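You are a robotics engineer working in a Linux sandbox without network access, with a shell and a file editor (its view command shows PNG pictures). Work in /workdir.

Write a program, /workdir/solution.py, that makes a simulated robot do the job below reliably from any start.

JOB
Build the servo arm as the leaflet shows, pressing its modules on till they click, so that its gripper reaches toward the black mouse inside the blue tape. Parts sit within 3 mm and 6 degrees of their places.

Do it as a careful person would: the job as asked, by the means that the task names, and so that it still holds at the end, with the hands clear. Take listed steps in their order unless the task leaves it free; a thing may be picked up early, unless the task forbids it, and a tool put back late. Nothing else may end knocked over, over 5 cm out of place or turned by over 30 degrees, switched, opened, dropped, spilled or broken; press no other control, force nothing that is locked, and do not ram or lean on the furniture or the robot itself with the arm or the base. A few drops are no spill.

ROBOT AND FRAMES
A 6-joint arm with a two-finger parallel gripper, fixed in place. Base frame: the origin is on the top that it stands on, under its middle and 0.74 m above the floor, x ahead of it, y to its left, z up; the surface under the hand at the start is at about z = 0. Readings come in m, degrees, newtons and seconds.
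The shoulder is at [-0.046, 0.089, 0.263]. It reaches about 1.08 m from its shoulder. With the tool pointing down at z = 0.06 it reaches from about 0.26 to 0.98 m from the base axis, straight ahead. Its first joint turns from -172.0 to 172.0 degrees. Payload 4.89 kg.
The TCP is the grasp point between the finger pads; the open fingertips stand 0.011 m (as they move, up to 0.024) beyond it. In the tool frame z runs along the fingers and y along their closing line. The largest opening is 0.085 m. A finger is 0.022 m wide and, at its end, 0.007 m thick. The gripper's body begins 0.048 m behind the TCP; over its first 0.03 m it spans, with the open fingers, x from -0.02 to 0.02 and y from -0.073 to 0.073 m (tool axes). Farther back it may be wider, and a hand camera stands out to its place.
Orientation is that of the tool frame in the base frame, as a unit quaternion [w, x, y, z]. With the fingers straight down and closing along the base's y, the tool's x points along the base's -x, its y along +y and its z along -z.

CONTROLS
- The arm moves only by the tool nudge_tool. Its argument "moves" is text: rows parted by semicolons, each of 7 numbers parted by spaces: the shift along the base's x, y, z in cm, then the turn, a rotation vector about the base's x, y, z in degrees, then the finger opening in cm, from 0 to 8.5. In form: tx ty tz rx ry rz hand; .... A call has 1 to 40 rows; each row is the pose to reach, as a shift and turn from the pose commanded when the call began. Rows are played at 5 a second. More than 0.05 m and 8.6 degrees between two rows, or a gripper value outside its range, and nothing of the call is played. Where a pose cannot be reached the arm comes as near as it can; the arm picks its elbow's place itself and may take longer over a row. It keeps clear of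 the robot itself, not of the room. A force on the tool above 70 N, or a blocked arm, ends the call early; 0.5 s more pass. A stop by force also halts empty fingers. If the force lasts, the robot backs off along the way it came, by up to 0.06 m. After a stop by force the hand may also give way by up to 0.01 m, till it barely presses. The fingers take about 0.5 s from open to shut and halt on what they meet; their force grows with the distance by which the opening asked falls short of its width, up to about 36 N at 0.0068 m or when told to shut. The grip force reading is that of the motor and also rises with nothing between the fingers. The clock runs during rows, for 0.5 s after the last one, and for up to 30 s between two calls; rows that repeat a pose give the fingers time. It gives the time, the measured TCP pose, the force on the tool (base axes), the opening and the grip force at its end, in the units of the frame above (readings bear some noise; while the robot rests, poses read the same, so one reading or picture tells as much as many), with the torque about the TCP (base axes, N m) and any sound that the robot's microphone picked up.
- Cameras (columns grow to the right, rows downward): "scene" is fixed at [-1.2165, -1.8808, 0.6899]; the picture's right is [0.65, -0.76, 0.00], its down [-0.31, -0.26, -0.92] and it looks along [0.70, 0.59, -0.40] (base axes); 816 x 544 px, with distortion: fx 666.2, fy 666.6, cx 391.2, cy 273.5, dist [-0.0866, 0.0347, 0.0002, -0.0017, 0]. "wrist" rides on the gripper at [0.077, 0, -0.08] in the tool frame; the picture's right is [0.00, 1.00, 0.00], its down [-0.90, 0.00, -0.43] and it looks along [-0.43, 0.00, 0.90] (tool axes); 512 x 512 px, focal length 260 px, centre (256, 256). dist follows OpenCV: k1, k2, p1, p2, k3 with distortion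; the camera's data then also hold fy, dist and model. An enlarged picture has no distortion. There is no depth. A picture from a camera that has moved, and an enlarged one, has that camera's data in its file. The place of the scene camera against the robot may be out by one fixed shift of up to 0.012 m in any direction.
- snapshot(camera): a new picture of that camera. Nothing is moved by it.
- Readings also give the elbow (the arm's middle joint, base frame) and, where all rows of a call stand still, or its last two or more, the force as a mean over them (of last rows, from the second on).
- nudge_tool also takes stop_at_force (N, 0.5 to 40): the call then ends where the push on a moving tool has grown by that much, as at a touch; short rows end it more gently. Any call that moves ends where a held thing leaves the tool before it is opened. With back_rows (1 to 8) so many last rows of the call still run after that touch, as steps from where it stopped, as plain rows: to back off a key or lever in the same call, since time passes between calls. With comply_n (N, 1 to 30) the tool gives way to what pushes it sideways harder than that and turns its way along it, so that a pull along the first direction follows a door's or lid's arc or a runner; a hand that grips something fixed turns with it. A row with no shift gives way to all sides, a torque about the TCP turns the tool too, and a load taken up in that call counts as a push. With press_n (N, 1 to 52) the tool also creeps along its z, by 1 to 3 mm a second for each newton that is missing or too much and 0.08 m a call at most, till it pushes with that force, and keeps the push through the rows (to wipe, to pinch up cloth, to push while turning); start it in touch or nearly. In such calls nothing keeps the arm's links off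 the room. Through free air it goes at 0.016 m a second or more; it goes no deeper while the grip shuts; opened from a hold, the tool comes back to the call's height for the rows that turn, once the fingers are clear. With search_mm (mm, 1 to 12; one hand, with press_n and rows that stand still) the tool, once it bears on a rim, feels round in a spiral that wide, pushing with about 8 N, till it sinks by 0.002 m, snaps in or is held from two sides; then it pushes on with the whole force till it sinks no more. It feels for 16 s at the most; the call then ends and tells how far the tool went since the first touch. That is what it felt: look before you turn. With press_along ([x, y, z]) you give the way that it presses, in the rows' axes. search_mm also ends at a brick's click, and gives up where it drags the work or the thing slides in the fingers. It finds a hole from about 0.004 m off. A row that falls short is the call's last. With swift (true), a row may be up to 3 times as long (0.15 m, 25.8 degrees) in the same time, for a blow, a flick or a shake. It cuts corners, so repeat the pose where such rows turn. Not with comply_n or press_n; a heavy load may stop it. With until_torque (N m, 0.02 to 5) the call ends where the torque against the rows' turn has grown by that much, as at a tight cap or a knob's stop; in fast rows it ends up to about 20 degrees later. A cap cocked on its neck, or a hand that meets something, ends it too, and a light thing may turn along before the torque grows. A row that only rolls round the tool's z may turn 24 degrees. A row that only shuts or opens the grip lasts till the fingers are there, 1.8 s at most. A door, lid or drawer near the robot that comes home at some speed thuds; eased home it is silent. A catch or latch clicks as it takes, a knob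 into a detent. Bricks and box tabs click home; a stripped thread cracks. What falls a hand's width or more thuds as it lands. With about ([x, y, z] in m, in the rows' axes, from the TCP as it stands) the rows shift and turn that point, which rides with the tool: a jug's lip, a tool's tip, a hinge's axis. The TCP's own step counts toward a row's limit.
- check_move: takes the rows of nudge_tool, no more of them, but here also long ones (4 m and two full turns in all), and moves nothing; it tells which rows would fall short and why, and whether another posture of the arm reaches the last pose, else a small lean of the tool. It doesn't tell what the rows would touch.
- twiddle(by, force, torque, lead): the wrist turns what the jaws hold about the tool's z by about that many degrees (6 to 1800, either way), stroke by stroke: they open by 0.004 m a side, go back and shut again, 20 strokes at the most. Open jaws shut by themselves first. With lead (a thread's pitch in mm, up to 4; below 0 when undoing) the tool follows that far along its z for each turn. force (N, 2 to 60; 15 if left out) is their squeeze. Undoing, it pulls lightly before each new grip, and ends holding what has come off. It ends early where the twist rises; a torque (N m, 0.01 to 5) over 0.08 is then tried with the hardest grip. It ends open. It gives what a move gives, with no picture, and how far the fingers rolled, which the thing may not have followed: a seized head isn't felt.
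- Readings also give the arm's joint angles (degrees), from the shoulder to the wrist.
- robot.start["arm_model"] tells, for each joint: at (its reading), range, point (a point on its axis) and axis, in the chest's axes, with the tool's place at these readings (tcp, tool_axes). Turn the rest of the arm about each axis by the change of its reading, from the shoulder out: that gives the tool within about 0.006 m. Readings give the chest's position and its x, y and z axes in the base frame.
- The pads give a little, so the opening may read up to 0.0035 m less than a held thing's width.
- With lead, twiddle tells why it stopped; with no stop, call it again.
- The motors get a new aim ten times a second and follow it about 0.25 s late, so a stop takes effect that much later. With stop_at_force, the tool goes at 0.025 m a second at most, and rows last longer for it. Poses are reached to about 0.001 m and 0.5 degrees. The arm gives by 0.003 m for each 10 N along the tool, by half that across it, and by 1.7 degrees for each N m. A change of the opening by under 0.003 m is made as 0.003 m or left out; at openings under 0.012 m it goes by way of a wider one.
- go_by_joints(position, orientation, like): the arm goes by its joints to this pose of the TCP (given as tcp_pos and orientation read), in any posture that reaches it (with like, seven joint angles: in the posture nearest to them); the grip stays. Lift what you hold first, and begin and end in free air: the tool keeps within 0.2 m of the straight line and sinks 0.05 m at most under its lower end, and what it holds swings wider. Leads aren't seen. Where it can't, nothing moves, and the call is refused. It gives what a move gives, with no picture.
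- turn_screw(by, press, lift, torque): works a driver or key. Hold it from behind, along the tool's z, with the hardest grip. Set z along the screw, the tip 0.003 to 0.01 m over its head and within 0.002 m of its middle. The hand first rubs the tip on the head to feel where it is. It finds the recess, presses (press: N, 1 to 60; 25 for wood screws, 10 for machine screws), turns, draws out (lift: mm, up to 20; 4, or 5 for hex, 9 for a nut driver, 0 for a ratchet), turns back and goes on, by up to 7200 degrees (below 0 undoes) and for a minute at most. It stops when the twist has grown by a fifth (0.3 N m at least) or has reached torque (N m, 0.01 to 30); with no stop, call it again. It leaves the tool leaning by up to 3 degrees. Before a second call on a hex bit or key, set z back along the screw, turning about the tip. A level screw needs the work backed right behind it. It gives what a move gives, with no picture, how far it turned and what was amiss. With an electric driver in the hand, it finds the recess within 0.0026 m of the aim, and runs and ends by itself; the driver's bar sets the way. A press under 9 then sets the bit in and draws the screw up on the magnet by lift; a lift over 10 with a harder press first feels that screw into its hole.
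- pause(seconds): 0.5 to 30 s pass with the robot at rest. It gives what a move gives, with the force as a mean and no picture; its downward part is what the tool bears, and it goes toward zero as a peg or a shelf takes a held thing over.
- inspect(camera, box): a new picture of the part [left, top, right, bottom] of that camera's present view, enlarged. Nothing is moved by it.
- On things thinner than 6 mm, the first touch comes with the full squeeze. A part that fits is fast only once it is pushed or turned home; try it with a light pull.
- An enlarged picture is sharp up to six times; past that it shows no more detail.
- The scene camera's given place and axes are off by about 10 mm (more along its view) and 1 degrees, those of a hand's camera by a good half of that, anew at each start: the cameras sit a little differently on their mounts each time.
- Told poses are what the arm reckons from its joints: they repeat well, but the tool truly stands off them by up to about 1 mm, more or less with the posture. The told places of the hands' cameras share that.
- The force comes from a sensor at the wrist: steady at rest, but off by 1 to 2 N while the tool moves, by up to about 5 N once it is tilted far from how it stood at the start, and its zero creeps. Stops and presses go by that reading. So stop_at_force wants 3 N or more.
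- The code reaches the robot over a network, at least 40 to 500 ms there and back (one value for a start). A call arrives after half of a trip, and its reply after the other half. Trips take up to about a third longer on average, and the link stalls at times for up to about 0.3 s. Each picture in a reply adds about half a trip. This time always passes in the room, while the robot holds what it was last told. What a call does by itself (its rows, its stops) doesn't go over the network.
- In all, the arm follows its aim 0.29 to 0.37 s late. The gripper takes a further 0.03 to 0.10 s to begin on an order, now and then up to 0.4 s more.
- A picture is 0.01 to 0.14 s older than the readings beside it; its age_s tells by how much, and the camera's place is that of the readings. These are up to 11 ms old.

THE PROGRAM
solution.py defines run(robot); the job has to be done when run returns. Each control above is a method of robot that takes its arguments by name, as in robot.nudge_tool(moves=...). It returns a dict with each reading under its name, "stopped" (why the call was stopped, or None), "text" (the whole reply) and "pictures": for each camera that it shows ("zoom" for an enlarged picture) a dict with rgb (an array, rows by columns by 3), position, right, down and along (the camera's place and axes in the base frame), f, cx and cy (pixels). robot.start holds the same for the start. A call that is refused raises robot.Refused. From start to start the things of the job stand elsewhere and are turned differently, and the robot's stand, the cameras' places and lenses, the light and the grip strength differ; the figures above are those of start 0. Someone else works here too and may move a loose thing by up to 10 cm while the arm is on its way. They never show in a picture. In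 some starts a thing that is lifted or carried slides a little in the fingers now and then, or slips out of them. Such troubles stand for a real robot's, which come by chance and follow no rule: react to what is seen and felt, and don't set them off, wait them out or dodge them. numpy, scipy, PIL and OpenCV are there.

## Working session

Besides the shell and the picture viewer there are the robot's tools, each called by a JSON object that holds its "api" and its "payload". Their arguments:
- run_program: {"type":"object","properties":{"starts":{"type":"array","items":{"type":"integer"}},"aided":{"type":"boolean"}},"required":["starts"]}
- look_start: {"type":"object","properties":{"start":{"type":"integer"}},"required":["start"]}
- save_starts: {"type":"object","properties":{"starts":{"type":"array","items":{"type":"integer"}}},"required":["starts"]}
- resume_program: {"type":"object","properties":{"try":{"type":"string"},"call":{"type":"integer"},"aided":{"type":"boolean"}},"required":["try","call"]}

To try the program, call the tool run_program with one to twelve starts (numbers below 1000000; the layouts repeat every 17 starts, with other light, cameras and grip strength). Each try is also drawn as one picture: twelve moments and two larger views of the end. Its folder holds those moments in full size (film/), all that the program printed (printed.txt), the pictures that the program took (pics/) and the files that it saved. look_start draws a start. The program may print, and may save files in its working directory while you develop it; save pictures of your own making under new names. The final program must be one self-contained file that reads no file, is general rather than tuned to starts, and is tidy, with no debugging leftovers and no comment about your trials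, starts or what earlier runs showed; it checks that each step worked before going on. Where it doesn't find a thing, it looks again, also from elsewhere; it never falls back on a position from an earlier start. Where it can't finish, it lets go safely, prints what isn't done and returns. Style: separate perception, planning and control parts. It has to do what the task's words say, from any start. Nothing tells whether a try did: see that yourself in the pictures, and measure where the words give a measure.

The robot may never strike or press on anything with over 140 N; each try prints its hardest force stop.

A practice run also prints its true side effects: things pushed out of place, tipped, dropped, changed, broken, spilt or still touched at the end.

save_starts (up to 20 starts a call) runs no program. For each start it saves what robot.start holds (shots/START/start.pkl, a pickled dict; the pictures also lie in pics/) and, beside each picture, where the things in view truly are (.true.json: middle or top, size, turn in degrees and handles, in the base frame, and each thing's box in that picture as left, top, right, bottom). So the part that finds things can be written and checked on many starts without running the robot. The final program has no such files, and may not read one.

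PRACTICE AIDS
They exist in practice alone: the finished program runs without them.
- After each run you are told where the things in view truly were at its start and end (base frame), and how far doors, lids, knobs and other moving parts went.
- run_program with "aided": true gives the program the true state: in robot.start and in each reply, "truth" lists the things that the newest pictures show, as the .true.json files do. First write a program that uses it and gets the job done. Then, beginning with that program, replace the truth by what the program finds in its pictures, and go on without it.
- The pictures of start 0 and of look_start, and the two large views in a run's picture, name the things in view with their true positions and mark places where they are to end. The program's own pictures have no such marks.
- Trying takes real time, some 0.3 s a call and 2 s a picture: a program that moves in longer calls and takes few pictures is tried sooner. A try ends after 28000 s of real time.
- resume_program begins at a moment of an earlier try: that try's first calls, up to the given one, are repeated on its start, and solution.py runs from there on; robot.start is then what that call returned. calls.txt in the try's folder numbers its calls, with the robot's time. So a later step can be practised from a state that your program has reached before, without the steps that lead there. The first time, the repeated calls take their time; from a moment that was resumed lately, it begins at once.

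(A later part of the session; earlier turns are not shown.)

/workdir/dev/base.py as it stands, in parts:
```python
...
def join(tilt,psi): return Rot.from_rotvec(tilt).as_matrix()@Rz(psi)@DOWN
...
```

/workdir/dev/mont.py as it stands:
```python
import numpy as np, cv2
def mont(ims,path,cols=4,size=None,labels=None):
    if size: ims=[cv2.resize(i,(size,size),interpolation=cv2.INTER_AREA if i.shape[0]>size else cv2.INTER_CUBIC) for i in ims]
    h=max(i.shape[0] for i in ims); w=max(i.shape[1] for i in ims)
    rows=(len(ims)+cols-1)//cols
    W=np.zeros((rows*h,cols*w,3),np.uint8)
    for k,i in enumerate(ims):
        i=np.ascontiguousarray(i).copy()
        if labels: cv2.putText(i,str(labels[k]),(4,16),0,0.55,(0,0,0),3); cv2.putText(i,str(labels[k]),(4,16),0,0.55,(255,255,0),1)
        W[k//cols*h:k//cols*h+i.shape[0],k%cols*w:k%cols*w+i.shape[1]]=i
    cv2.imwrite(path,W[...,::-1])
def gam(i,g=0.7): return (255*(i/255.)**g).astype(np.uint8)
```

View /workdir/pics/a.png

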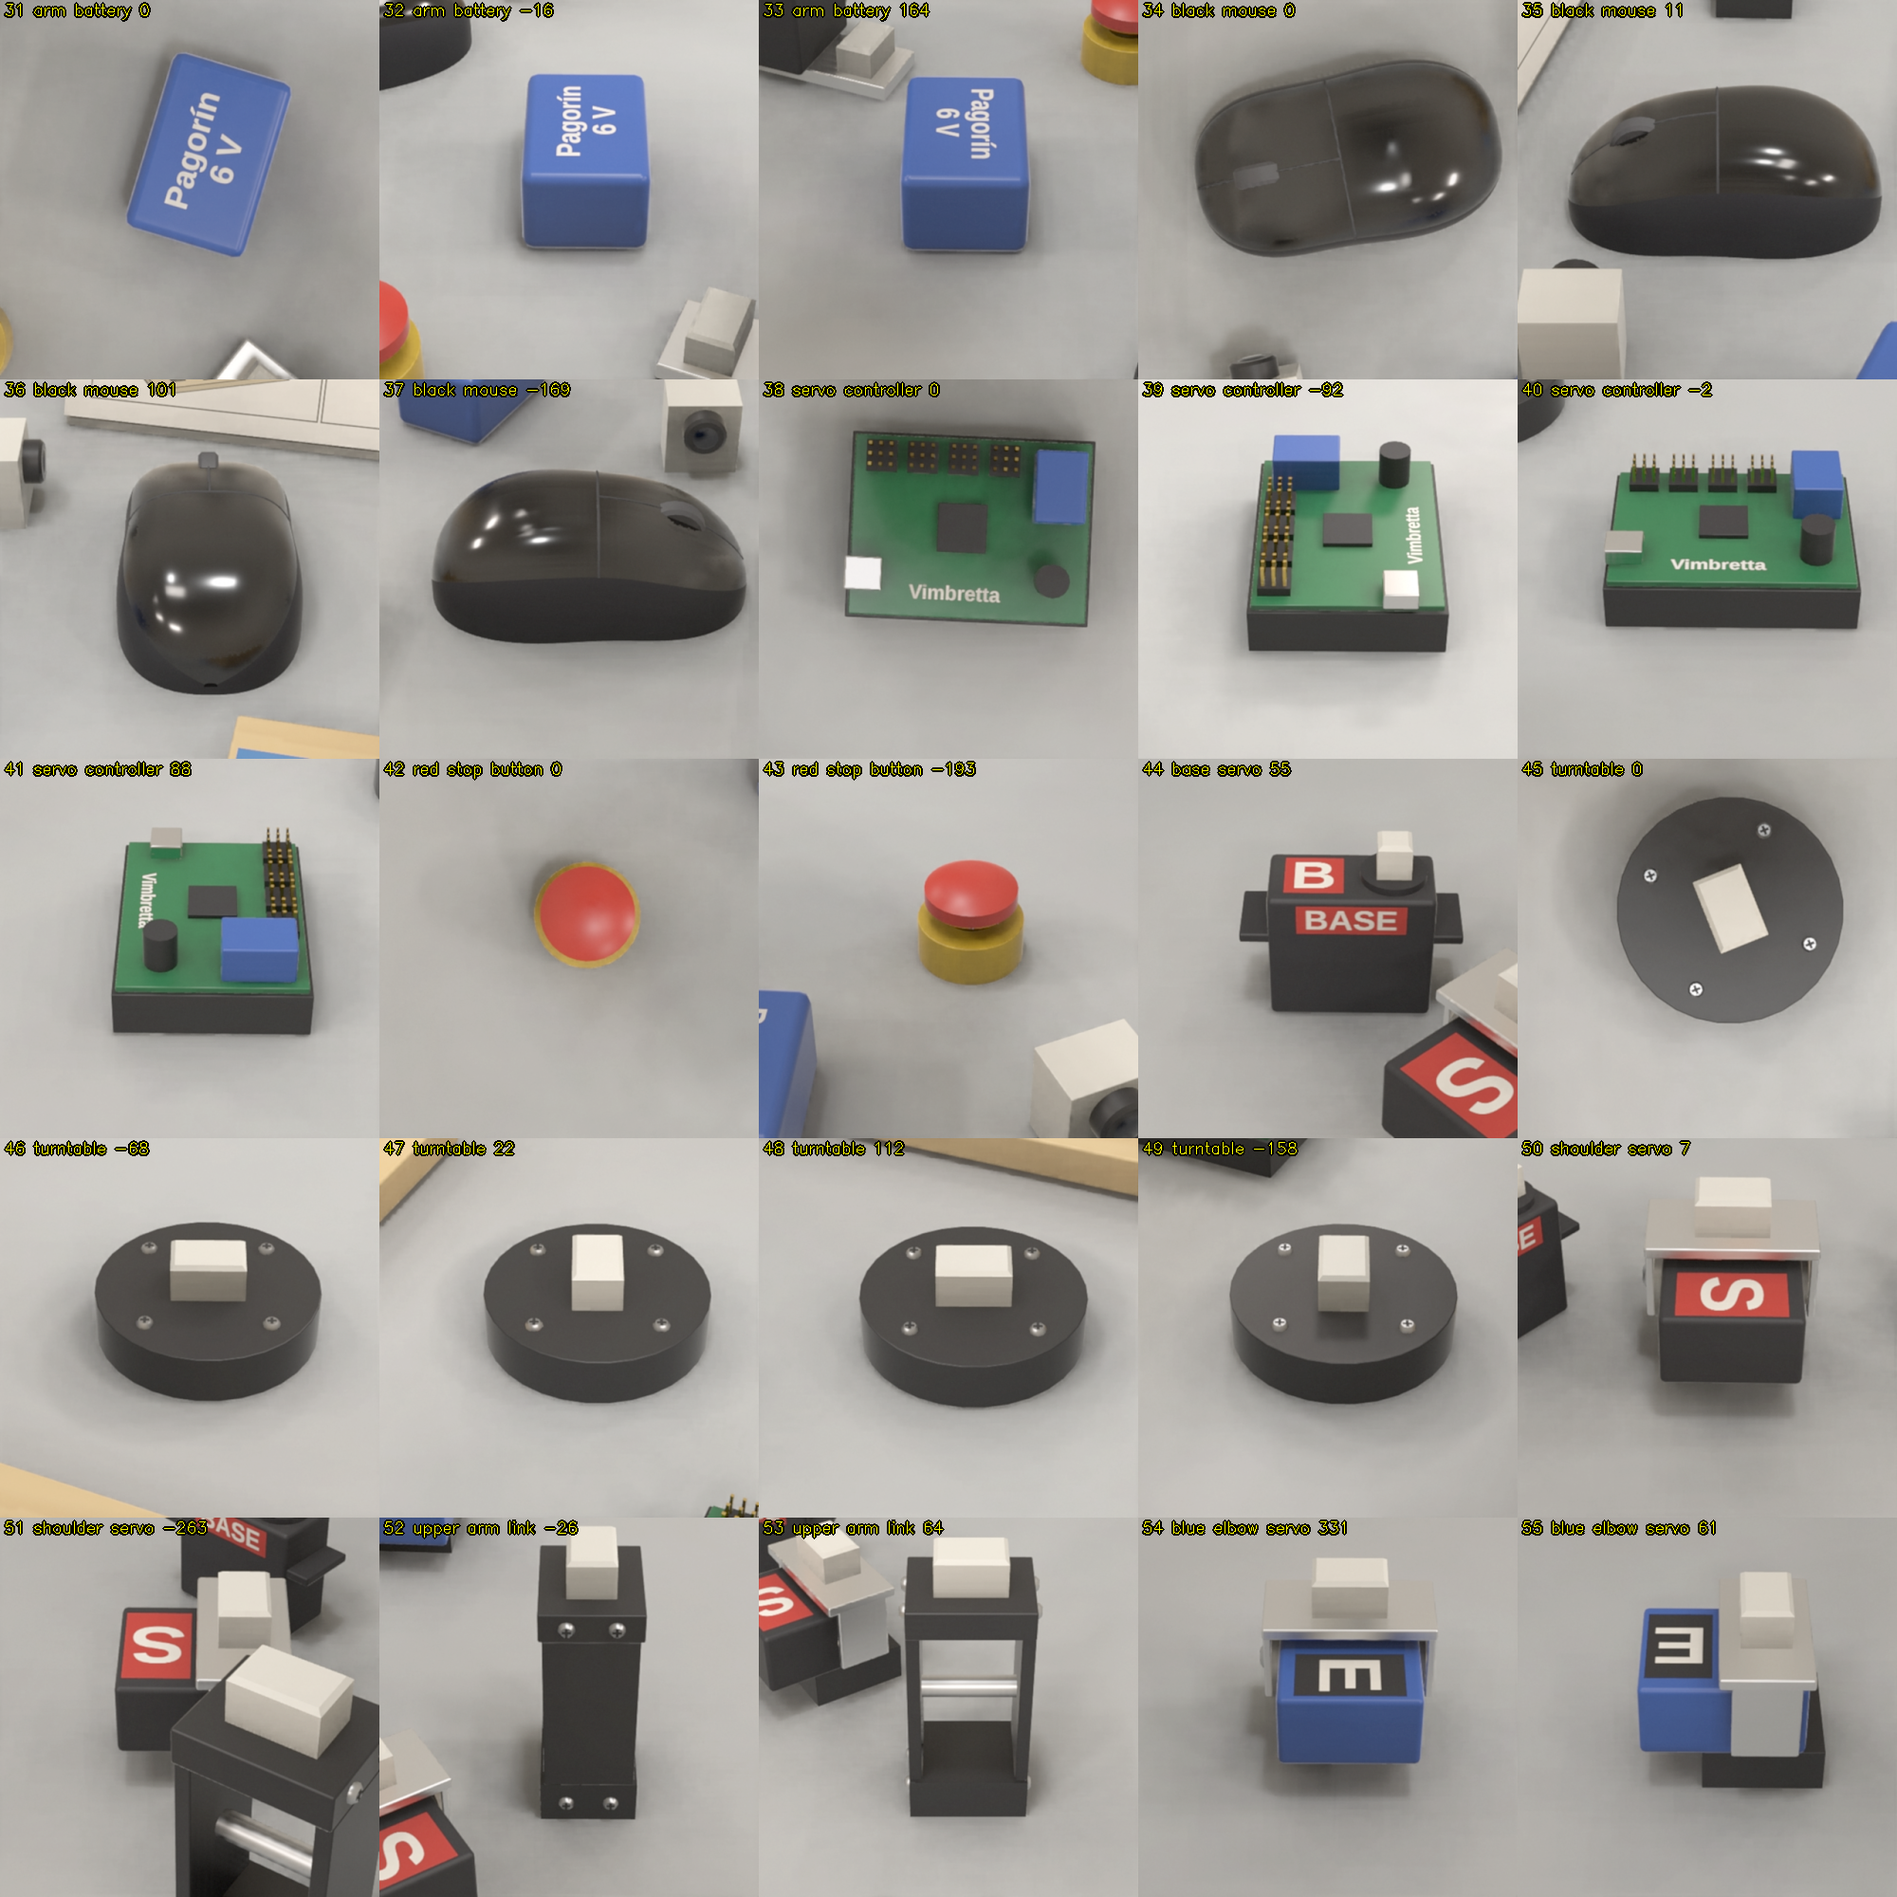

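View /workdir/pics/b.png

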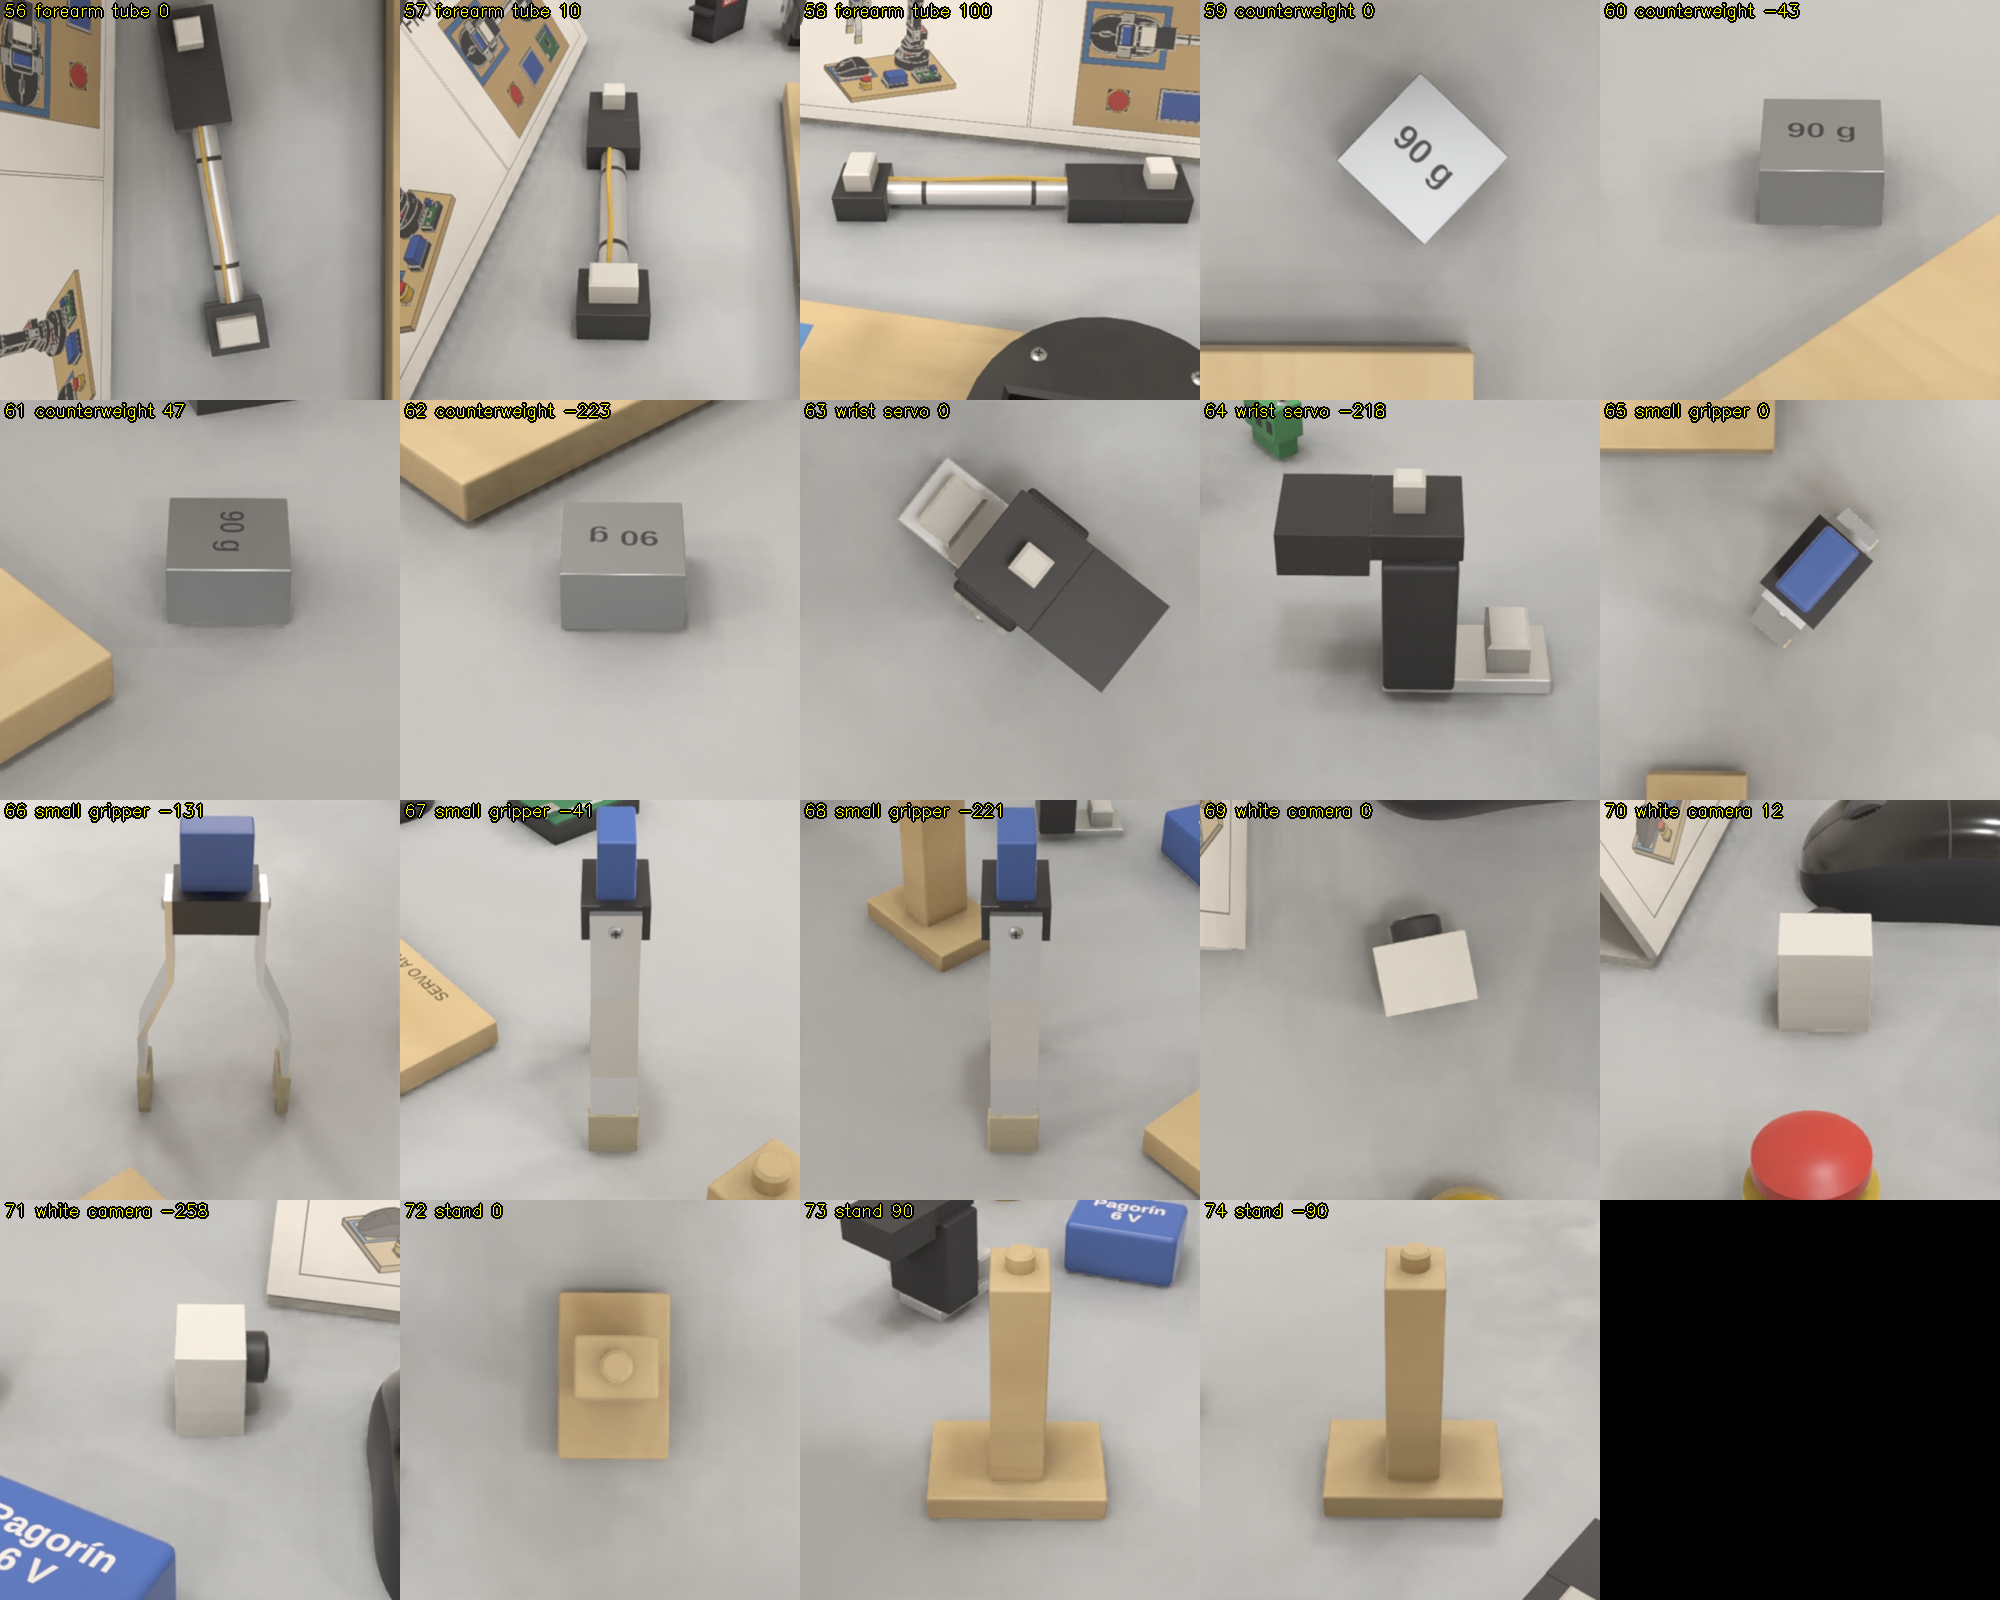

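```bash
mkdir -p /workdir/src && cd /workdir && cat > src/10_geometry.py <<'EOF'
"""Builds the servo arm kit on its base board, in the order of its leaflet.

Lengths are in mm and angles in degrees; poses are 4 x 4 matrices in the robot's base frame.
The file has five parts: geometry, the kit's description, perception, planning and control.
"""
import itertools
from dataclasses import dataclass, field

import cv2
import numpy as np
from scipy import ndimage, sparse
from scipy.spatial import ConvexHull
from scipy.spatial.transform import Rotation


# ======================================================================================
# Geometry
# ======================================================================================

def turn(vector):
    """Rotation matrix of a rotation vector."""
    return cv2.Rodrigues(np.radians(np.asarray(vector, float)))[0]


def turn_of(matrix):
    """Rotation vector of a rotation matrix, or of a pose."""
    return Rotation.from_matrix(matrix[:3, :3]).as_rotvec(degrees=True)


def pose(place=(0, 0, 0), rotation=None, yaw=0.0):
    result = np.eye(4)
    result[:3, :3] = turn((0, 0, yaw)) if rotation is None else rotation
    result[:3, 3] = place
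    return result


def small_pose(six):
    """Pose from a shift and a rotation vector."""
    return pose(six[:3], turn(six[3:]))


def inverse(frame):
    return pose(-frame[:3, :3].T @ frame[:3, 3], frame[:3, :3].T)


def apply(frame, points):
    return np.asarray(points, float) @ frame[:3, :3].T + frame[:3, 3]


def shifted(frame, shift):
    return pose(frame[:3, 3] + shift, frame[:3, :3])


def yaw_of(frame):
    return np.degrees(np.arctan2(frame[1, 0], frame[0, 0]))


def heading(angle):
    return np.array([np.cos(np.radians(angle)), np.sin(np.radians(angle)), 0.0])


def wrap(angle, period=360.0):
    return (angle + period / 2) % period - period / 2


def unit(vector):
    vector = np.asarray(vector, float)
    return vector / (np.linalg.norm(vector, axis=-1, keepdims=True) + 1e-12)


def difference(first, second):
    """Distance and angle between two poses."""
    step = inverse(first) @ second
    return np.linalg.norm(step[:3, 3]), np.linalg.norm(turn_of(step))


class Solid:
    """A convex piece of one material: the hull of some points."""

    def __init__(self, material, points):
        points = np.asarray(points, float)
        hull = ConvexHull(points)
        _, first, face = np.unique(np.round(hull.equations, 5) + 0.0, axis=0,
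                                   return_index=True, return_inverse=True)
        self.material = material
        self.points = points[hull.vertices]
        self.planes = hull.equations[first]
        self.low, self.high = points.min(0), points.max(0)
        ends, sides = [], []
        for index, (corners, neighbours) in enumerate(zip(hull.simplices, hull.neighbors)):
            for k, other in enumerate(neighbours):
                if other > index and face[other] != face[index]:
                    ends.append(points[np.delete(corners, k)])
                    sides.append((face[index], face[other]))
        self.edges, self.sides = np.array(ends), np.array(sides)

    def depth(self, origin, rays):
        """How far each ray goes till it meets the solid; infinite where it misses."""
        slope = rays @ self.planes[:, :3].T
        slope[np.abs(slope) < 1e-9] = 1e-9
        reach = -(self.planes[:, :3] @ origin + self.planes[:, 3]) / slope
        enter = np.where(slope < 0, reach, -np.inf).max(1)
        leave = np.where(slope > 0, reach, np.inf).min(1)
        return np.where((enter < leave) & (enter > 0), enter, np.inf)

    def gap(self, points):
        """Distance of points from the solid, never too large; below zero inside it."""
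        outside = np.maximum(self.low - points, points - self.high)
        to_box = np.linalg.norm(np.maximum(outside, 0), axis=1) + np.minimum(outside.max(1), 0)
        return np.maximum(to_box, (points @ self.planes[:, :3].T + self.planes[:, 3]).max(1))


def span(extent):
    """A pair of bounds; a single number is a width about zero."""
    return (-extent / 2, extent / 2) if np.isscalar(extent) else extent


def box(material, x, y, z, bevel=0.0):
    """A block, with all its edges cut back by the bevel."""
    bounds = np.array([span(x), span(y), span(z)], float)
    points = []
    for axis in range(3 if bevel else 1):
        cut = bounds + np.where(np.arange(3) == axis, 0, bevel)[:, None] * [1, -1]
        points += itertools.product(*cut)
    return Solid(material, points)


def peg(x, y, wide, long, foot, height=9.0):
    """A white peg with a chamfered top."""
    rings = ((0, foot), (0, foot + height - 1.2), (1.2, foot + height))
    return Solid('white', [(x + i * (wide / 2 - cut), y + j * (long / 2 - cut), z)
                           for cut, z in rings for i in (-1, 1) for j in (-1, 1)])


def round_solid(material, centre, profile, axis=2, sides=32):
    """A turned piece; the profile lists (radius, place along the axis)."""
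    angles = np.arange(sides) * 2 * np.pi / sides
    order = {0: [2, 0, 1], 1: [0, 2, 1], 2: [0, 1, 2]}[axis]
    points = [(centre[0] + radius * np.cos(a), centre[1] + radius * np.sin(a), along)
              for radius, along in profile for a in angles]
    return Solid(material, np.array(points)[:, order])


def cylinder(material, centre, radius, along, axis=2, sides=32):
    return round_solid(material, centre, [(radius, end) for end in span(along)], axis, sides)


class Shape:
    """A rigid thing made of solids."""

    def __init__(self, *solids):
        self.solids = solids
        self.points = np.concatenate([solid.points for solid in solids])
        self.low, self.high = self.points.min(0), self.points.max(0)
        self.middle = (self.low + self.high) / 2
        self.radius = np.linalg.norm(self.points - self.middle, axis=1).max()

    def cast(self, origin, rays):
        """Depth and number of the first solid on each ray; the number is -1 on a miss."""
        depths = np.array([solid.depth(origin, rays) for solid in self.solids])
        nearest = depths.min(0)
        return nearest, np.where(np.isfinite(nearest), depths.argmin(0), -1)

    def gap(self, points):
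        return np.min([solid.gap(points) for solid in self.solids], axis=0)
EOF
cat > dev/models0.py <<'EOF'
def servo(body,label):
    return Shape(box('black',26,32,(0,12)), box(body,(-11,32),33,(13,33),0.6), box(label,(14,30),26,(33,33.1)),
      box('metal',(-11,11),42,(36,39)), box('metal',16,(18.5,20.5),(16,36)), box('metal',16,(-20.5,-18.5),(16,36)), peg(0,0,12,18,39))
M={}
M['board']=Shape(box('wood',280,170,(0,12),0.5), cylinder('black',(80,38),42,(12,38)),
  box('tape',(-138,-32),(-1,7),(12,12.1)), box('tape',(-138,-32),(69,77),(12,12.1)), box('tape',(-138,-130),(7,69),(12,12.1)), box('tape',(-40,-32),(7,69),(12,12.1)),
  box('black',(-98,-72),(-61,-35),(12,14)), peg(-85,-48,12,12,14), box('black',(67,93),(-61,-35),(12,14)), peg(80,-48,12,18,14), box('black',(-31,25),(-68,-28),(12,24)))
M['arm battery']=Shape(box('blue',50,34,(0,26),1.2))
M['servo controller']=Shape(box('black',60,46,(0,12)), box('green',58,44,(12,13.6)), box('blue',(15,27),(3,21),(13.6,23.4)), box('black',(-8,4),(-6,6),(13.6,15)),
  cylinder('black',(20,-12),4,(13.6,22.6),sides=12), box('metal',(-30,-22),(-16,-8),(13.6,17.6)), *[box('black',(x-3.7,x+3.7),(13.3,20.7),(13.6,16)) for x in (-22,-12,-2,8)])
M['red stop button']=Shape(cylinder('yellow',(0,0),15,(0,14)), round_solid('red',(0,0),[(13,19),(13,23),(9,25),(3,26)]))
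M['base servo']=Shape(box('black',40,20,(0,36),0.6), box('black',(-27,-20),18,(24,26.5)), box('black',(20,27),18,(24,26.5)), cylinder('black',(10,0),7.5,(36,38),sides=16), peg(10,0,8,8,38),
  box('red',(-16,-2),15,(36,36.1)), box('red',27,(-10.1,-10),(27,35)))
M['turntable']=Shape(cylinder('black',(0,0),28,(0,14)), peg(0,0,12,18,14))
M['shoulder servo']=servo('black','red'); M['blue elbow servo']=servo('blue','black')
M['upper arm link']=Shape(box('black',26,28,(0,12)), box('black',24,(10.5,14),(12,61)), box('black',24,(-14,-10.5),(12,61)), box('black',26,28,(61,69)), peg(0,0,12,18,69), cylinder('metal',(0,37),2.5,21,axis=1,sides=12))
M['forearm tube']=Shape(box('black',(-83,-59),28,(0,16)), peg(-71,0,12,18,16), cylinder('metal',(0,8),6,(-59,25),axis=0,sides=16), box('black',(25,83),28,(0,16)), peg(69,0,12,12,16))
M['counterweight']=Shape(box('steel',28,28,(0,16)))
M['wrist servo']=Shape(box('black',(11,37),28,(42,56)), box('black',(-15,11),28,(48,56)), peg(-2,0,9,9,56), box('black',(-13,9),33,(3,48),0.6), box('metal',(-37,9),24,(0,3)), peg(-25,0,12,18,3))
def jaw(s): return [box('metal',14,sorted((14*s,16*s)),(65,95)), Solid('metal',[(x,s*(y+t),z) for x in(-7,7) for t in (0,2) for y,z in((14,65),(25,35))]), box('metal',14,sorted((25*s,27*s)),(15,35)), box('tan',15,sorted((24*s,28.5*s)),(0,15))]
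M['small gripper']=Shape(box('black',22,28,(83,97)), box('blue',12,23,(97,119),0.6), *jaw(1), *jaw(-1))
M['white camera']=Shape(box('white',(-6,12),24,(0,26)), cylinder('black',(0,16),6.5,(-12,-6),axis=0,sides=16))
M['stand']=Shape(box('wood',60,40,(0,8)), box('wood',18,25,(8,87)), cylinder('wood',(0,0),5,(87,93),sides=12))
EOF
cat > dev/fit0.py <<'EOF'
import sys,pickle; sys.path.insert(0,'/workdir/dev')
exec(open('/workdir/src/10_geometry.py').read()); exec(open('/workdir/dev/models0.py').read())
from mont import *
COL=dict(black=(.2,.2,.2),white=(1.2,1.2,1.15),metal=(1,1,1),steel=(.7,.7,.7),blue=(.25,.45,1.),red=(1.2,.3,.25),yellow=(.9,.7,.15),green=(.2,.6,.35),wood=(1.25,1.0,.65),tape=(.4,.7,1.1),tan=(.8,.75,.5),table=(1,1,1))
class V:
    def __init__(s,pic):
        s.rgb=pic['rgb']; s.im=cv2.GaussianBlur(s.rgb.astype(np.float32),(0,0),0.7); s.f=pic['f']; s.c=np.array([pic['cx'],pic['cy']])-0.5
        R=np.stack([pic['right'],pic['down'],pic['along']],1); u,_,vt=np.linalg.svd(R)
        s.told=pose(pic['position']*1000,u@vt); s.cam=s.told
    def px(s,P,cam=None):
        q=apply(inverse(s.cam if cam is None else cam),P); return q[:,:2]/q[:,2:]*s.f+s.c
    def rays(s,uv): return np.c_[(uv-s.c)/s.f,np.ones(len(uv))]@s.cam[:3,:3].T
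def samples(v,sh,T,step=5):
    Ti=inverse(T); o=apply(Ti,v.cam[:3,3]); sc=np.linalg.norm(o-sh.middle)/v.f
    P=[];D=[];S=[];C=[]
    for k,so in enumerate(sh.solids):
        fr=(so.planes[:,:3]@o+so.planes[:,3])>0; a,b=fr[so.sides[:,0]],fr[so.sides[:,1]]
        cre=a&b&((so.planes[so.sides[:,0],:3]*so.planes[so.sides[:,1],:3]).sum(1)<0.1)&(so.material in('white','steel'))
        for e,c in zip(so.edges[(a!=b)|cre],cre[(a!=b)|cre]):
            L=np.linalg.norm(e[1]-e[0]); n=int(L/sc/step+0.7)
            for t in (np.arange(n)+.5)/max(n,1): P.append(e[0]+t*(e[1]-e[0])); D.append((e[1]-e[0])/L); S.append(k); C.append(c)
    P,D,S,C=map(np.array,(P,D,S,C))
    uv=v.px(apply(T,P)); t=unit(v.px(apply(T,P+D*.1))-uv); n=np.c_[-t[:,1],t[:,0]]
    da,ia=sh.cast(o,v.rays(uv-1.2*n)@T[:3,:3]); db,ib=sh.cast(o,v.rays(uv+1.2*n)@T[:3,:3])
    z=apply(inverse(v.cam)@T,P)[:,2]; d0,_=sh.cast(o,v.rays(uv)@T[:3,:3])
    mats=[s.material for s in sh.solids]+['table']; col=np.array([COL[m] for m in mats]); mats=np.array(mats)
    ok=(d0>z-0.4)&((ia==S)|(ib==S))&((mats[ia]!=mats[ib])|C)&(uv>8).all(1)&(uv<504).all(1)
    dc=col[ib]-col[ia]; vague=np.isin(mats,['metal','steel']); sg=(np.linalg.norm(dc,axis=1)>0.5)&~((vague[ia]|vague[ib])&(mats[ia]!='black')&(mats[ib]!='black'))
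    return P[ok],S[ok],uv[ok],n[ok],(unit(dc)*sg[:,None])[ok]
def measure(v,uv,n,dc,L):
    k=np.arange(-L-1,L+2,1.); t=np.c_[n[:,1],-n[:,0]]; pr=0
    for s in(-1.5,0,1.5):
        q=(uv[:,None]+k[None,:,None]*n[:,None]+s*t[:,None]).astype(np.float32)
        pr=pr+cv2.remap(v.im,q[...,0],q[...,1],cv2.INTER_LINEAR,borderMode=cv2.BORDER_REPLICATE)/3
    g=(pr[:,2:]-pr[:,:-2])/2; k=k[1:-1]
    g=np.where(np.abs(dc).sum(1)[:,None]>0,(g*dc[:,None]).sum(2),np.linalg.norm(g,axis=2))
    pk=(g[:,1:-1]>=g[:,:-2])&(g[:,1:-1]>g[:,2:])
    sc=np.where(pk,np.sqrt(np.maximum(g[:,1:-1],0))*np.exp(-0.7*(k[1:-1]/L)**2),0); i=sc.argmax(1)+1; r=np.arange(len(uv))
    a,b,c=g[r,i-1],g[r,i],g[r,i+1]; off=k[i]+0.5*(a-c)/np.minimum(a-2*b+c,-1e-6)
    return off,np.where(sc.max(1)>0,b,0)
def draw(v,sh,T):
    im=cv2.resize(gam(v.rgb),(1024,1024),interpolation=cv2.INTER_CUBIC); P,S,uv,n,dc=samples(v,sh,T,3)
    for p in uv: cv2.circle(im,tuple(np.round((p*2+.5)*8).astype(int)),12,(255,0,255),-1,cv2.LINE_AA,3)
    return im[::-1,::-1]
def fit(views,sh,T,corr,Ls,freecam=False,dims=False,pv=0,prior=1.0,fixT=False):
    """returns pose, camera correction, bbox corrections"""
    ns=len(sh.solids); x=np.zeros(9+6*ns+3*len(views)); lo=np.array([s.low for s in sh.solids]); hi=np.array([s.high for s in sh.solids])
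    def warp(P,S,x):
        d=x[9:9+6*ns].reshape(ns,2,3); t=(P-lo[S])/(hi[S]-lo[S]); return P+d[S,0]*(1-t)+d[S,1]*t
    def Tx(x): return T@pose((x[0],x[1],0),yaw=x[2])
    def camx(j,x): return shifted(views[j].told@small_pose(corr+x[3:9]),x[9+6*ns+3*j:12+6*ns+3*j])
    sig=np.r_[[1e-4 if fixT else 50]*3,[10 if freecam else 1e-4]*3,[2 if freecam else 1e-5]*3,[prior if dims else 1e-4]*(6*ns),[pv or 1e-4]*(3*len(views))]
    for L in Ls:
        obs=[]
        for j,v in enumerate(views):
            v.cam=camx(j,x); P,S,uv,n,dc=samples(v,sh,Tx(x)); uv=v.px(apply(Tx(x),warp(P,S,x)))
            s=v.f/np.linalg.norm(v.cam[:3,3]-T[:3,3])
            off,g=measure(v,uv,n,dc,max(3,int(L*s))); m=g>2.5
            obs.append((P[m],S[m],(uv+off[:,None]*n)[m],n[m],s,np.minimum(g[m]/15,1)))
        def res(x): return np.concatenate([((views[j].px(apply(Tx(x),warp(P,S,x)),camx(j,x))-q)*n).sum(1)/s for j,(P,S,q,n,s,g) in enumerate(obs)])
        r=res(x); J=np.zeros((len(r),len(x)))
        for i in np.where(sig>1e-3)[0]:
            y=x.copy(); y[i]+=1e-2; J[:,i]=(res(y)-r)/1e-2
        g=np.concatenate([o[5] for o in obs]); dx=np.zeros(len(x))
        for it in range(8):
            e=r+J@dx; w=g/(1+(e/(L/(2+it*0.5)))**2)**2/0.5**2
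            dx=-np.linalg.solve(J.T@(J*w[:,None])+np.diag(sig**-2),J.T@(w*r)+x*sig**-2)
        x+=dx
    e=res(x); H=np.linalg.inv(J.T@(J*w[:,None])+np.diag(sig**-2))
    for j,v in enumerate(views): v.cam=camx(j,x)
    print('n',len(e),'median|e|',np.median(abs(e)).round(3),'pose',Tx(x)[:3,3].round(2),yaw_of(Tx(x)).round(2),'cam',(corr+x[3:9]).round(2))
    if pv: print('per view',x[9+6*ns:].reshape(-1,3).round(2).tolist())
    if dims:
        d=x[9:9+6*ns].reshape(ns,2,3); sd=np.sqrt(np.diag(H))[9:9+6*ns].reshape(ns,2,3)
        for k,s in enumerate(sh.solids):
            print('  ',s.material.ljust(6),'  '.join('%s(%s)'%('xyz'[a],','.join('%.1f%s'%(b[a]+d[k,i,a],'?' if sd[k,i,a]>0.5*prior else '') for i,b in enumerate((s.low,s.high)))) for a in range(3)))
    return Tx(x),corr+x[3:9]
np.set_printoptions(suppress=True,linewidth=200)
EOF
cat > dev/t1.py <<'EOF'
exec(open('/workdir/dev/fit0.py').read())
L=pickle.load(open('runs/004_start1/log.pkl','rb'))
vs=[V(l['pic']) for l in L if l['name']=='board']
T,c=fit(vs,M['board'],pose((605,220,0)),np.zeros(6),[14,12,10,8,6,4,3],freecam=True)
vs+=[V(l['pic']) for l in L if l['name']=='boardpart']
T,c=fit(vs,M['board'],T,c,[4,3,2,1.5,1,1],freecam=True,dims=True,pv=0.3)
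mont([draw(v,M['board'],T) for v in vs[1:3]],'pics/a.png',2,800)
EOF
time python3 dev/t1.py
```

```text
n 6819 median|e| 0.601 pose [601.07 217.99   0.  ] 0.0 cam [  2.38 -15.33  -9.06  -0.65   0.54  -0.41]
n 12567 median|e| 0.065 pose [602.92 218.88   0.  ] 0.0 cam [  2.94 -11.8   -2.65  -0.19   0.48  -0.39]
per view [[0.43, -0.28, 0.21], [-0.56, 0.05, 0.26], [-0.16, -0.4, -0.16], [0.15, 0.35, -0.2], [0.16, -0.35, -0.29], [0.15, -0.05, -0.41], [-0.16, 0.28, -0.03], [-0.22, 0.49, 0.43], [-0.12, 0.17, 0.1], [-0.33, 0.02, -0.02], [0.08, 0.12, 0.31], [0.58, -0.03, -0.33], [-0.04, 0.04, -0.42], [0.71, -0.1, 0.0], [-0.25, -0.03, -0.25], [0.37, 0.0, -0.32], [-0.3, -0.07, -0.51], [0.3, -0.12, -0.13], [-0.45, -0.03, -0.22], [0.33, -0.06, -0.01], [-0.66, -0.01, -0.23]]
   wood   x(-139.1,141.0)  y(-84.0,86.0)  z(0.7,12.9)
   black  x(34.4,118.1)  y(-5.8,78.0)  z(13.0,36.4)
   tape   x(-137.1,-31.1)  y(-2.9,5.0)  z(12.9,13.1)
   tape   x(-137.0,-31.2)  y(67.3,75.1)  z(13.0,13.1)
   tape   x(-137.2,-129.2)  y(7.0?,69.0?)  z(13.4,12.6)
   tape   x(-38.9,-31.2)  y(7.0?,69.0?)  z(12.8,13.2)
   black  x(-98.0,-70.2)  y(-61.0,-33.2)  z(13.1,15.5)
   white  x(-90.3,-78.0)  y(-53.3,-40.9)  z(15.9,26.2)
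   black  x(65.4,93.1)  y(-60.9,-33.2)  z(13.0,15.4)
   white  x(73.1,85.4)  y(-56.3,-38.0)  z(15.7,25.8)
   black  x(-32.4,24.5)  y(-67.5,-26.6)  z(12.7,24.7)
real	0m9.851s
user	0m11.766s
sys	0m0.405s
```

View /workdir/pics/a.png

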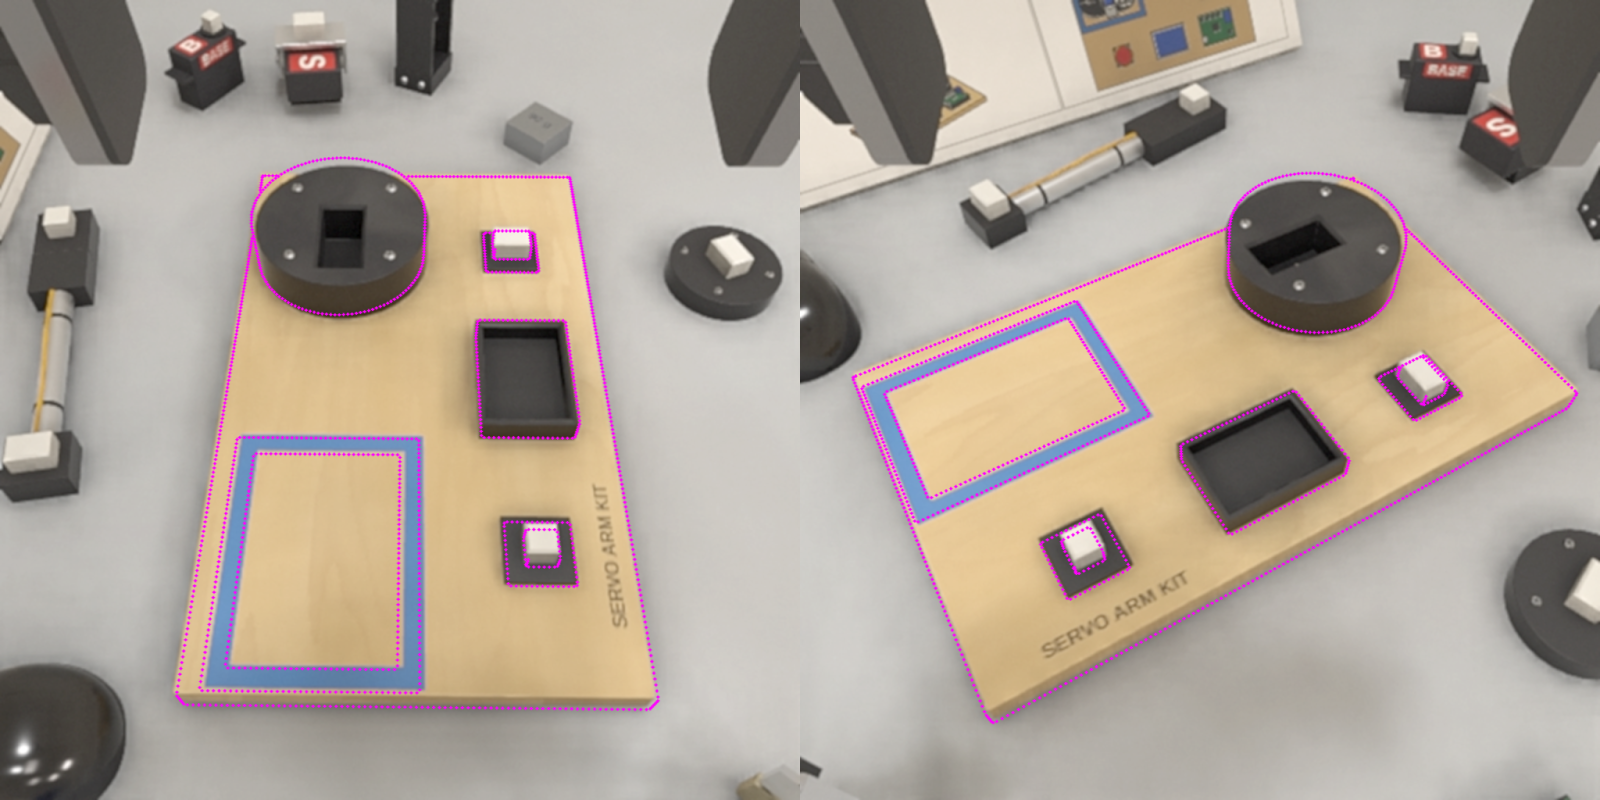

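```bash
cd /workdir && python3 - <<'EOF'
s=open('dev/models0.py').read()
a=s.index("M['board']"); b=s.index("M['arm battery']")
s=s[:a]+"""M['board']=Shape(box('wood',280,170,(0,12),0.5), cylinder('black',(75,35),42,(12,35.5)),
  box('tape',(-138,-32),(-4,4),(12,12.1)), box('tape',(-138,-32),(66,74),(12,12.1)), box('tape',(-138,-130),(4,66),(12,12.1)), box('tape',(-40,-32),(4,66),(12,12.1)),
  box('black',(-99,-71),(-62,-34),(12,14.5)), peg(-85,-48,12,12,14.5,10), box('black',(64,92),(-62,-34),(12,14.5)), peg(78,-48,12,18,14.5,10), box('black',(-33.5,23.5),(-68.5,-27.5),(12,24)))
"""+s[b:]
open('dev/models0.py','w').write(s)
EOF
cat > dev/t1.py <<'EOF'
exec(open('/workdir/dev/fit0.py').read())
L=pickle.load(open('runs/004_start1/log.pkl','rb'))
vs=[V(l['pic']) for l in L if l['name'] in('board','boardpart')]
c=np.array([2.94,-11.8,-2.65,-0.19,0.48,-0.39])
T,c=fit(vs,M['board'],pose((604,220,0)),c,[3,2,1.5,1,1],freecam=True,pv=0.3)
T,_=fit(vs,M['board'],T,c,[1.5,1,1],dims=True,pv=0.3,prior=0.5,fixT=True)
ALL={'arm battery':(0.355,0.308,0.013,-16,.07),'servo controller':(0.598,-0.013,0.012,-92,.09),'red stop button':(0.301,0.379,0.013,-103,.06),
'base servo':(0.84,0.347,0.024,-35,.08),'turntable':(0.678,0.063,0.012,-68,.08),'shoulder servo':(0.835,0.282,0.024,-173,.08),'upper arm link':(0.856,0.214,0.039,-116,.1),
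'blue elbow servo':(1.001,0.217,0.024,151,.08),'forearm tube':(0.63,0.391,0.013,10,.19),'counterweight':(0.789,0.147,0.008,-133,.06),'wrist servo':(0.269,0.275,0.033,-128,.11),
'small gripper':(0.414,0.118,0.06,-131,.14),'white camera':(0.377,0.393,0.013,-168,.06),'stand':(0.305,0.165,0.047,0,.13)}
ims=[]
for n,(x,y,z,yaw,_) in ALL.items():
    vs=[V(l['pic']) for l in L if l['name']==n]; sh=M[n]
    T=pose((x*1000,y*1000,0),yaw=yaw)@pose((-sh.middle[0],-sh.middle[1],0)); print(n,T[:2,3].round(1),yaw)
    T,_=fit(vs,sh,T,c,[3,2,1.5])
    ims+=[draw(v,sh,T) for v in vs[-2:]]
mont(ims[:16],'pics/a.png',4,500); mont(ims[16:],'pics/b.png',4,500)
EOF
time python3 dev/t1.py
```

```text
n 12853 median|e| 0.091 pose [603.86 220.02   0.  ] 0.01 cam [  3.19 -12.12  -1.72  -0.19   0.45  -0.41]
per view [[0.65, -0.22, 0.19], [-0.68, 0.12, 0.14], [-0.23, -0.45, -0.3], [0.13, 0.74, -0.22], [0.18, -0.53, -0.39], [0.21, -0.12, -0.33], [-0.44, 0.55, -0.09], [-0.26, 0.61, 0.3], [-0.18, 0.17, 0.1], [-0.41, 0.22, 0.09], [0.12, 0.23, 0.27], [0.52, -0.08, -0.08], [-0.49, -0.42, -0.39], [0.86, -0.05, -0.05], [-0.38, -0.11, -0.43], [0.62, 0.05, -0.31], [-0.48, -0.27, -0.5], [0.68, -0.1, -0.2], [-0.45, -0.07, -0.5], [0.65, -0.11, -0.38], [-0.61, -0.16, -0.56]]
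n 12870 median|e| 0.065 pose [603.86 220.02   0.  ] 0.01 cam [  3.19 -12.12  -1.72  -0.19   0.45  -0.41]
per view [[0.65, -0.28, 0.13], [-0.66, 0.05, 0.21], [-0.22, -0.37, -0.22], [0.12, 0.72, -0.28], [0.12, -0.36, -0.33], [0.11, 0.04, -0.4], [-0.5, 0.51, -0.1], [-0.34, 0.53, 0.43], [-0.25, 0.03, 0.06], [-0.53, 0.07, -0.05], [0.12, 0.19, 0.3], [0.66, -0.09, -0.32], [-0.19, -0.05, -0.51], [0.84, -0.07, 0.0], [-0.39, -0.06, -0.29], [0.59, 0.02, -0.31], [-0.37, -0.12, -0.54], [0.63, -0.11, -0.17], [-0.41, -0.08, -0.27], [0.64, -0.16, -0.03], [-0.64, -0.19, -0.27]]
   wood   x(-140.0,139.8)  y(-85.0,84.8)  z(0.2,12.3)
   black  x(33.3,117.0)  y(-6.8,76.9)  z(12.4,35.7)
   tape   x(-138.0,-32.1)  y(-4.0,3.9)  z(12.3,12.5)
   tape   x(-137.9,-32.2)  y(66.1,73.9)  z(12.3,12.5)
   tape   x(-138.1,-130.1)  y(4.0?,66.0?)  z(12.7,12.0)
   tape   x(-39.9,-32.2)  y(4.0?,66.0?)  z(12.2,12.5)
   black  x(-98.9,-71.2)  y(-62.0,-34.2)  z(12.5,14.8)
   white  x(-91.2,-78.9)  y(-54.2,-41.9)  z(15.2,25.4)
   black  x(64.3,91.9)  y(-61.9,-34.1)  z(12.4,14.8)
   white  x(72.0,84.2)  y(-57.2,-39.0)  z(15.0,25.3)
   black  x(-33.4,23.5)  y(-68.5,-27.6)  z(12.1,24.1)
arm battery [355. 308.] -16
n 459 median|e| 0.269 pose [353.02 307.74   0.  ] -15.65 cam [  3.19 -12.12  -1.72  -0.19   0.45  -0.41]
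servo controller [598. -13.] -92
n 2836 median|e| 0.511 pose [597.07 -12.89   0.  ] -92.52 cam [  3.19 -12.12  -1.72  -0.19   0.45  -0.41]
red stop button [301. 379.] -103
n 316 median|e| 0.291 pose [300.52 378.93   0.  ] -95.72 cam [  3.19 -12.12  -1.72  -0.19   0.45  -0.41]
base servo [840. 347.] -35
n 434 median|e| 0.293 pose [837.79 345.28   0.  ] -33.82 cam [  3.19 -12.12  -1.72  -0.19   0.45  -0.41]
turntable [678.  63.] -68
n 1178 median|e| 0.404 pose [677.31  62.08   0.  ] -70.02 cam [  3.19 -12.12  -1.72  -0.19   0.45  -0.41]
shoulder servo [844.4 283.2] -173
n 559 median|e| 0.501 pose [843.22 282.86   0.  ] -173.46 cam [  3.19 -12.12  -1.72  -0.19   0.45  -0.41]
upper arm link [856. 214.] -116
n 528 median|e| 0.131 pose [856.68 212.86   0.  ] -115.9 cam [  3.19 -12.12  -1.72  -0.19   0.45  -0.41]
blue elbow servo [1009.3  212.4] 151
n 636 median|e| 0.332 pose [1008.4   211.76    0.  ] 150.86 cam [  3.19 -12.12  -1.72  -0.19   0.45  -0.41]
forearm tube [630. 391.] 10
n 853 median|e| 0.273 pose [628.96 390.78   0.  ] 9.74 cam [  3.19 -12.12  -1.72  -0.19   0.45  -0.41]
counterweight [789. 147.] -133
n 646 median|e| 0.573 pose [787.83 146.5    0.  ] -133.13 cam [  3.19 -12.12  -1.72  -0.19   0.45  -0.41]
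wrist servo [269. 275.] -128
n 579 median|e| 0.186 pose [268.27 275.18   0.  ] -128.45 cam [  3.19 -12.12  -1.72  -0.19   0.45  -0.41]
small gripper [414. 118.] -131
n 1096 median|e| 0.384 pose [412.6  118.11   0.  ] -133.12 cam [  3.19 -12.12  -1.72  -0.19   0.45  -0.41]
white camera [377. 393.] -168
n 454 median|e| 0.38 pose [375.2  392.77   0.  ] -166.33 cam [  3.19 -12.12  -1.72  -0.19   0.45  -0.41]
stand [305. 165.] 0
n 707 median|e| 0.231 pose [303.8  165.12   0.  ] -0.18 cam [  3.19 -12.12  -1.72  -0.19   0.45  -0.41]
real	0m10.246s
user	0m13.142s
sys	0m0.252s
```

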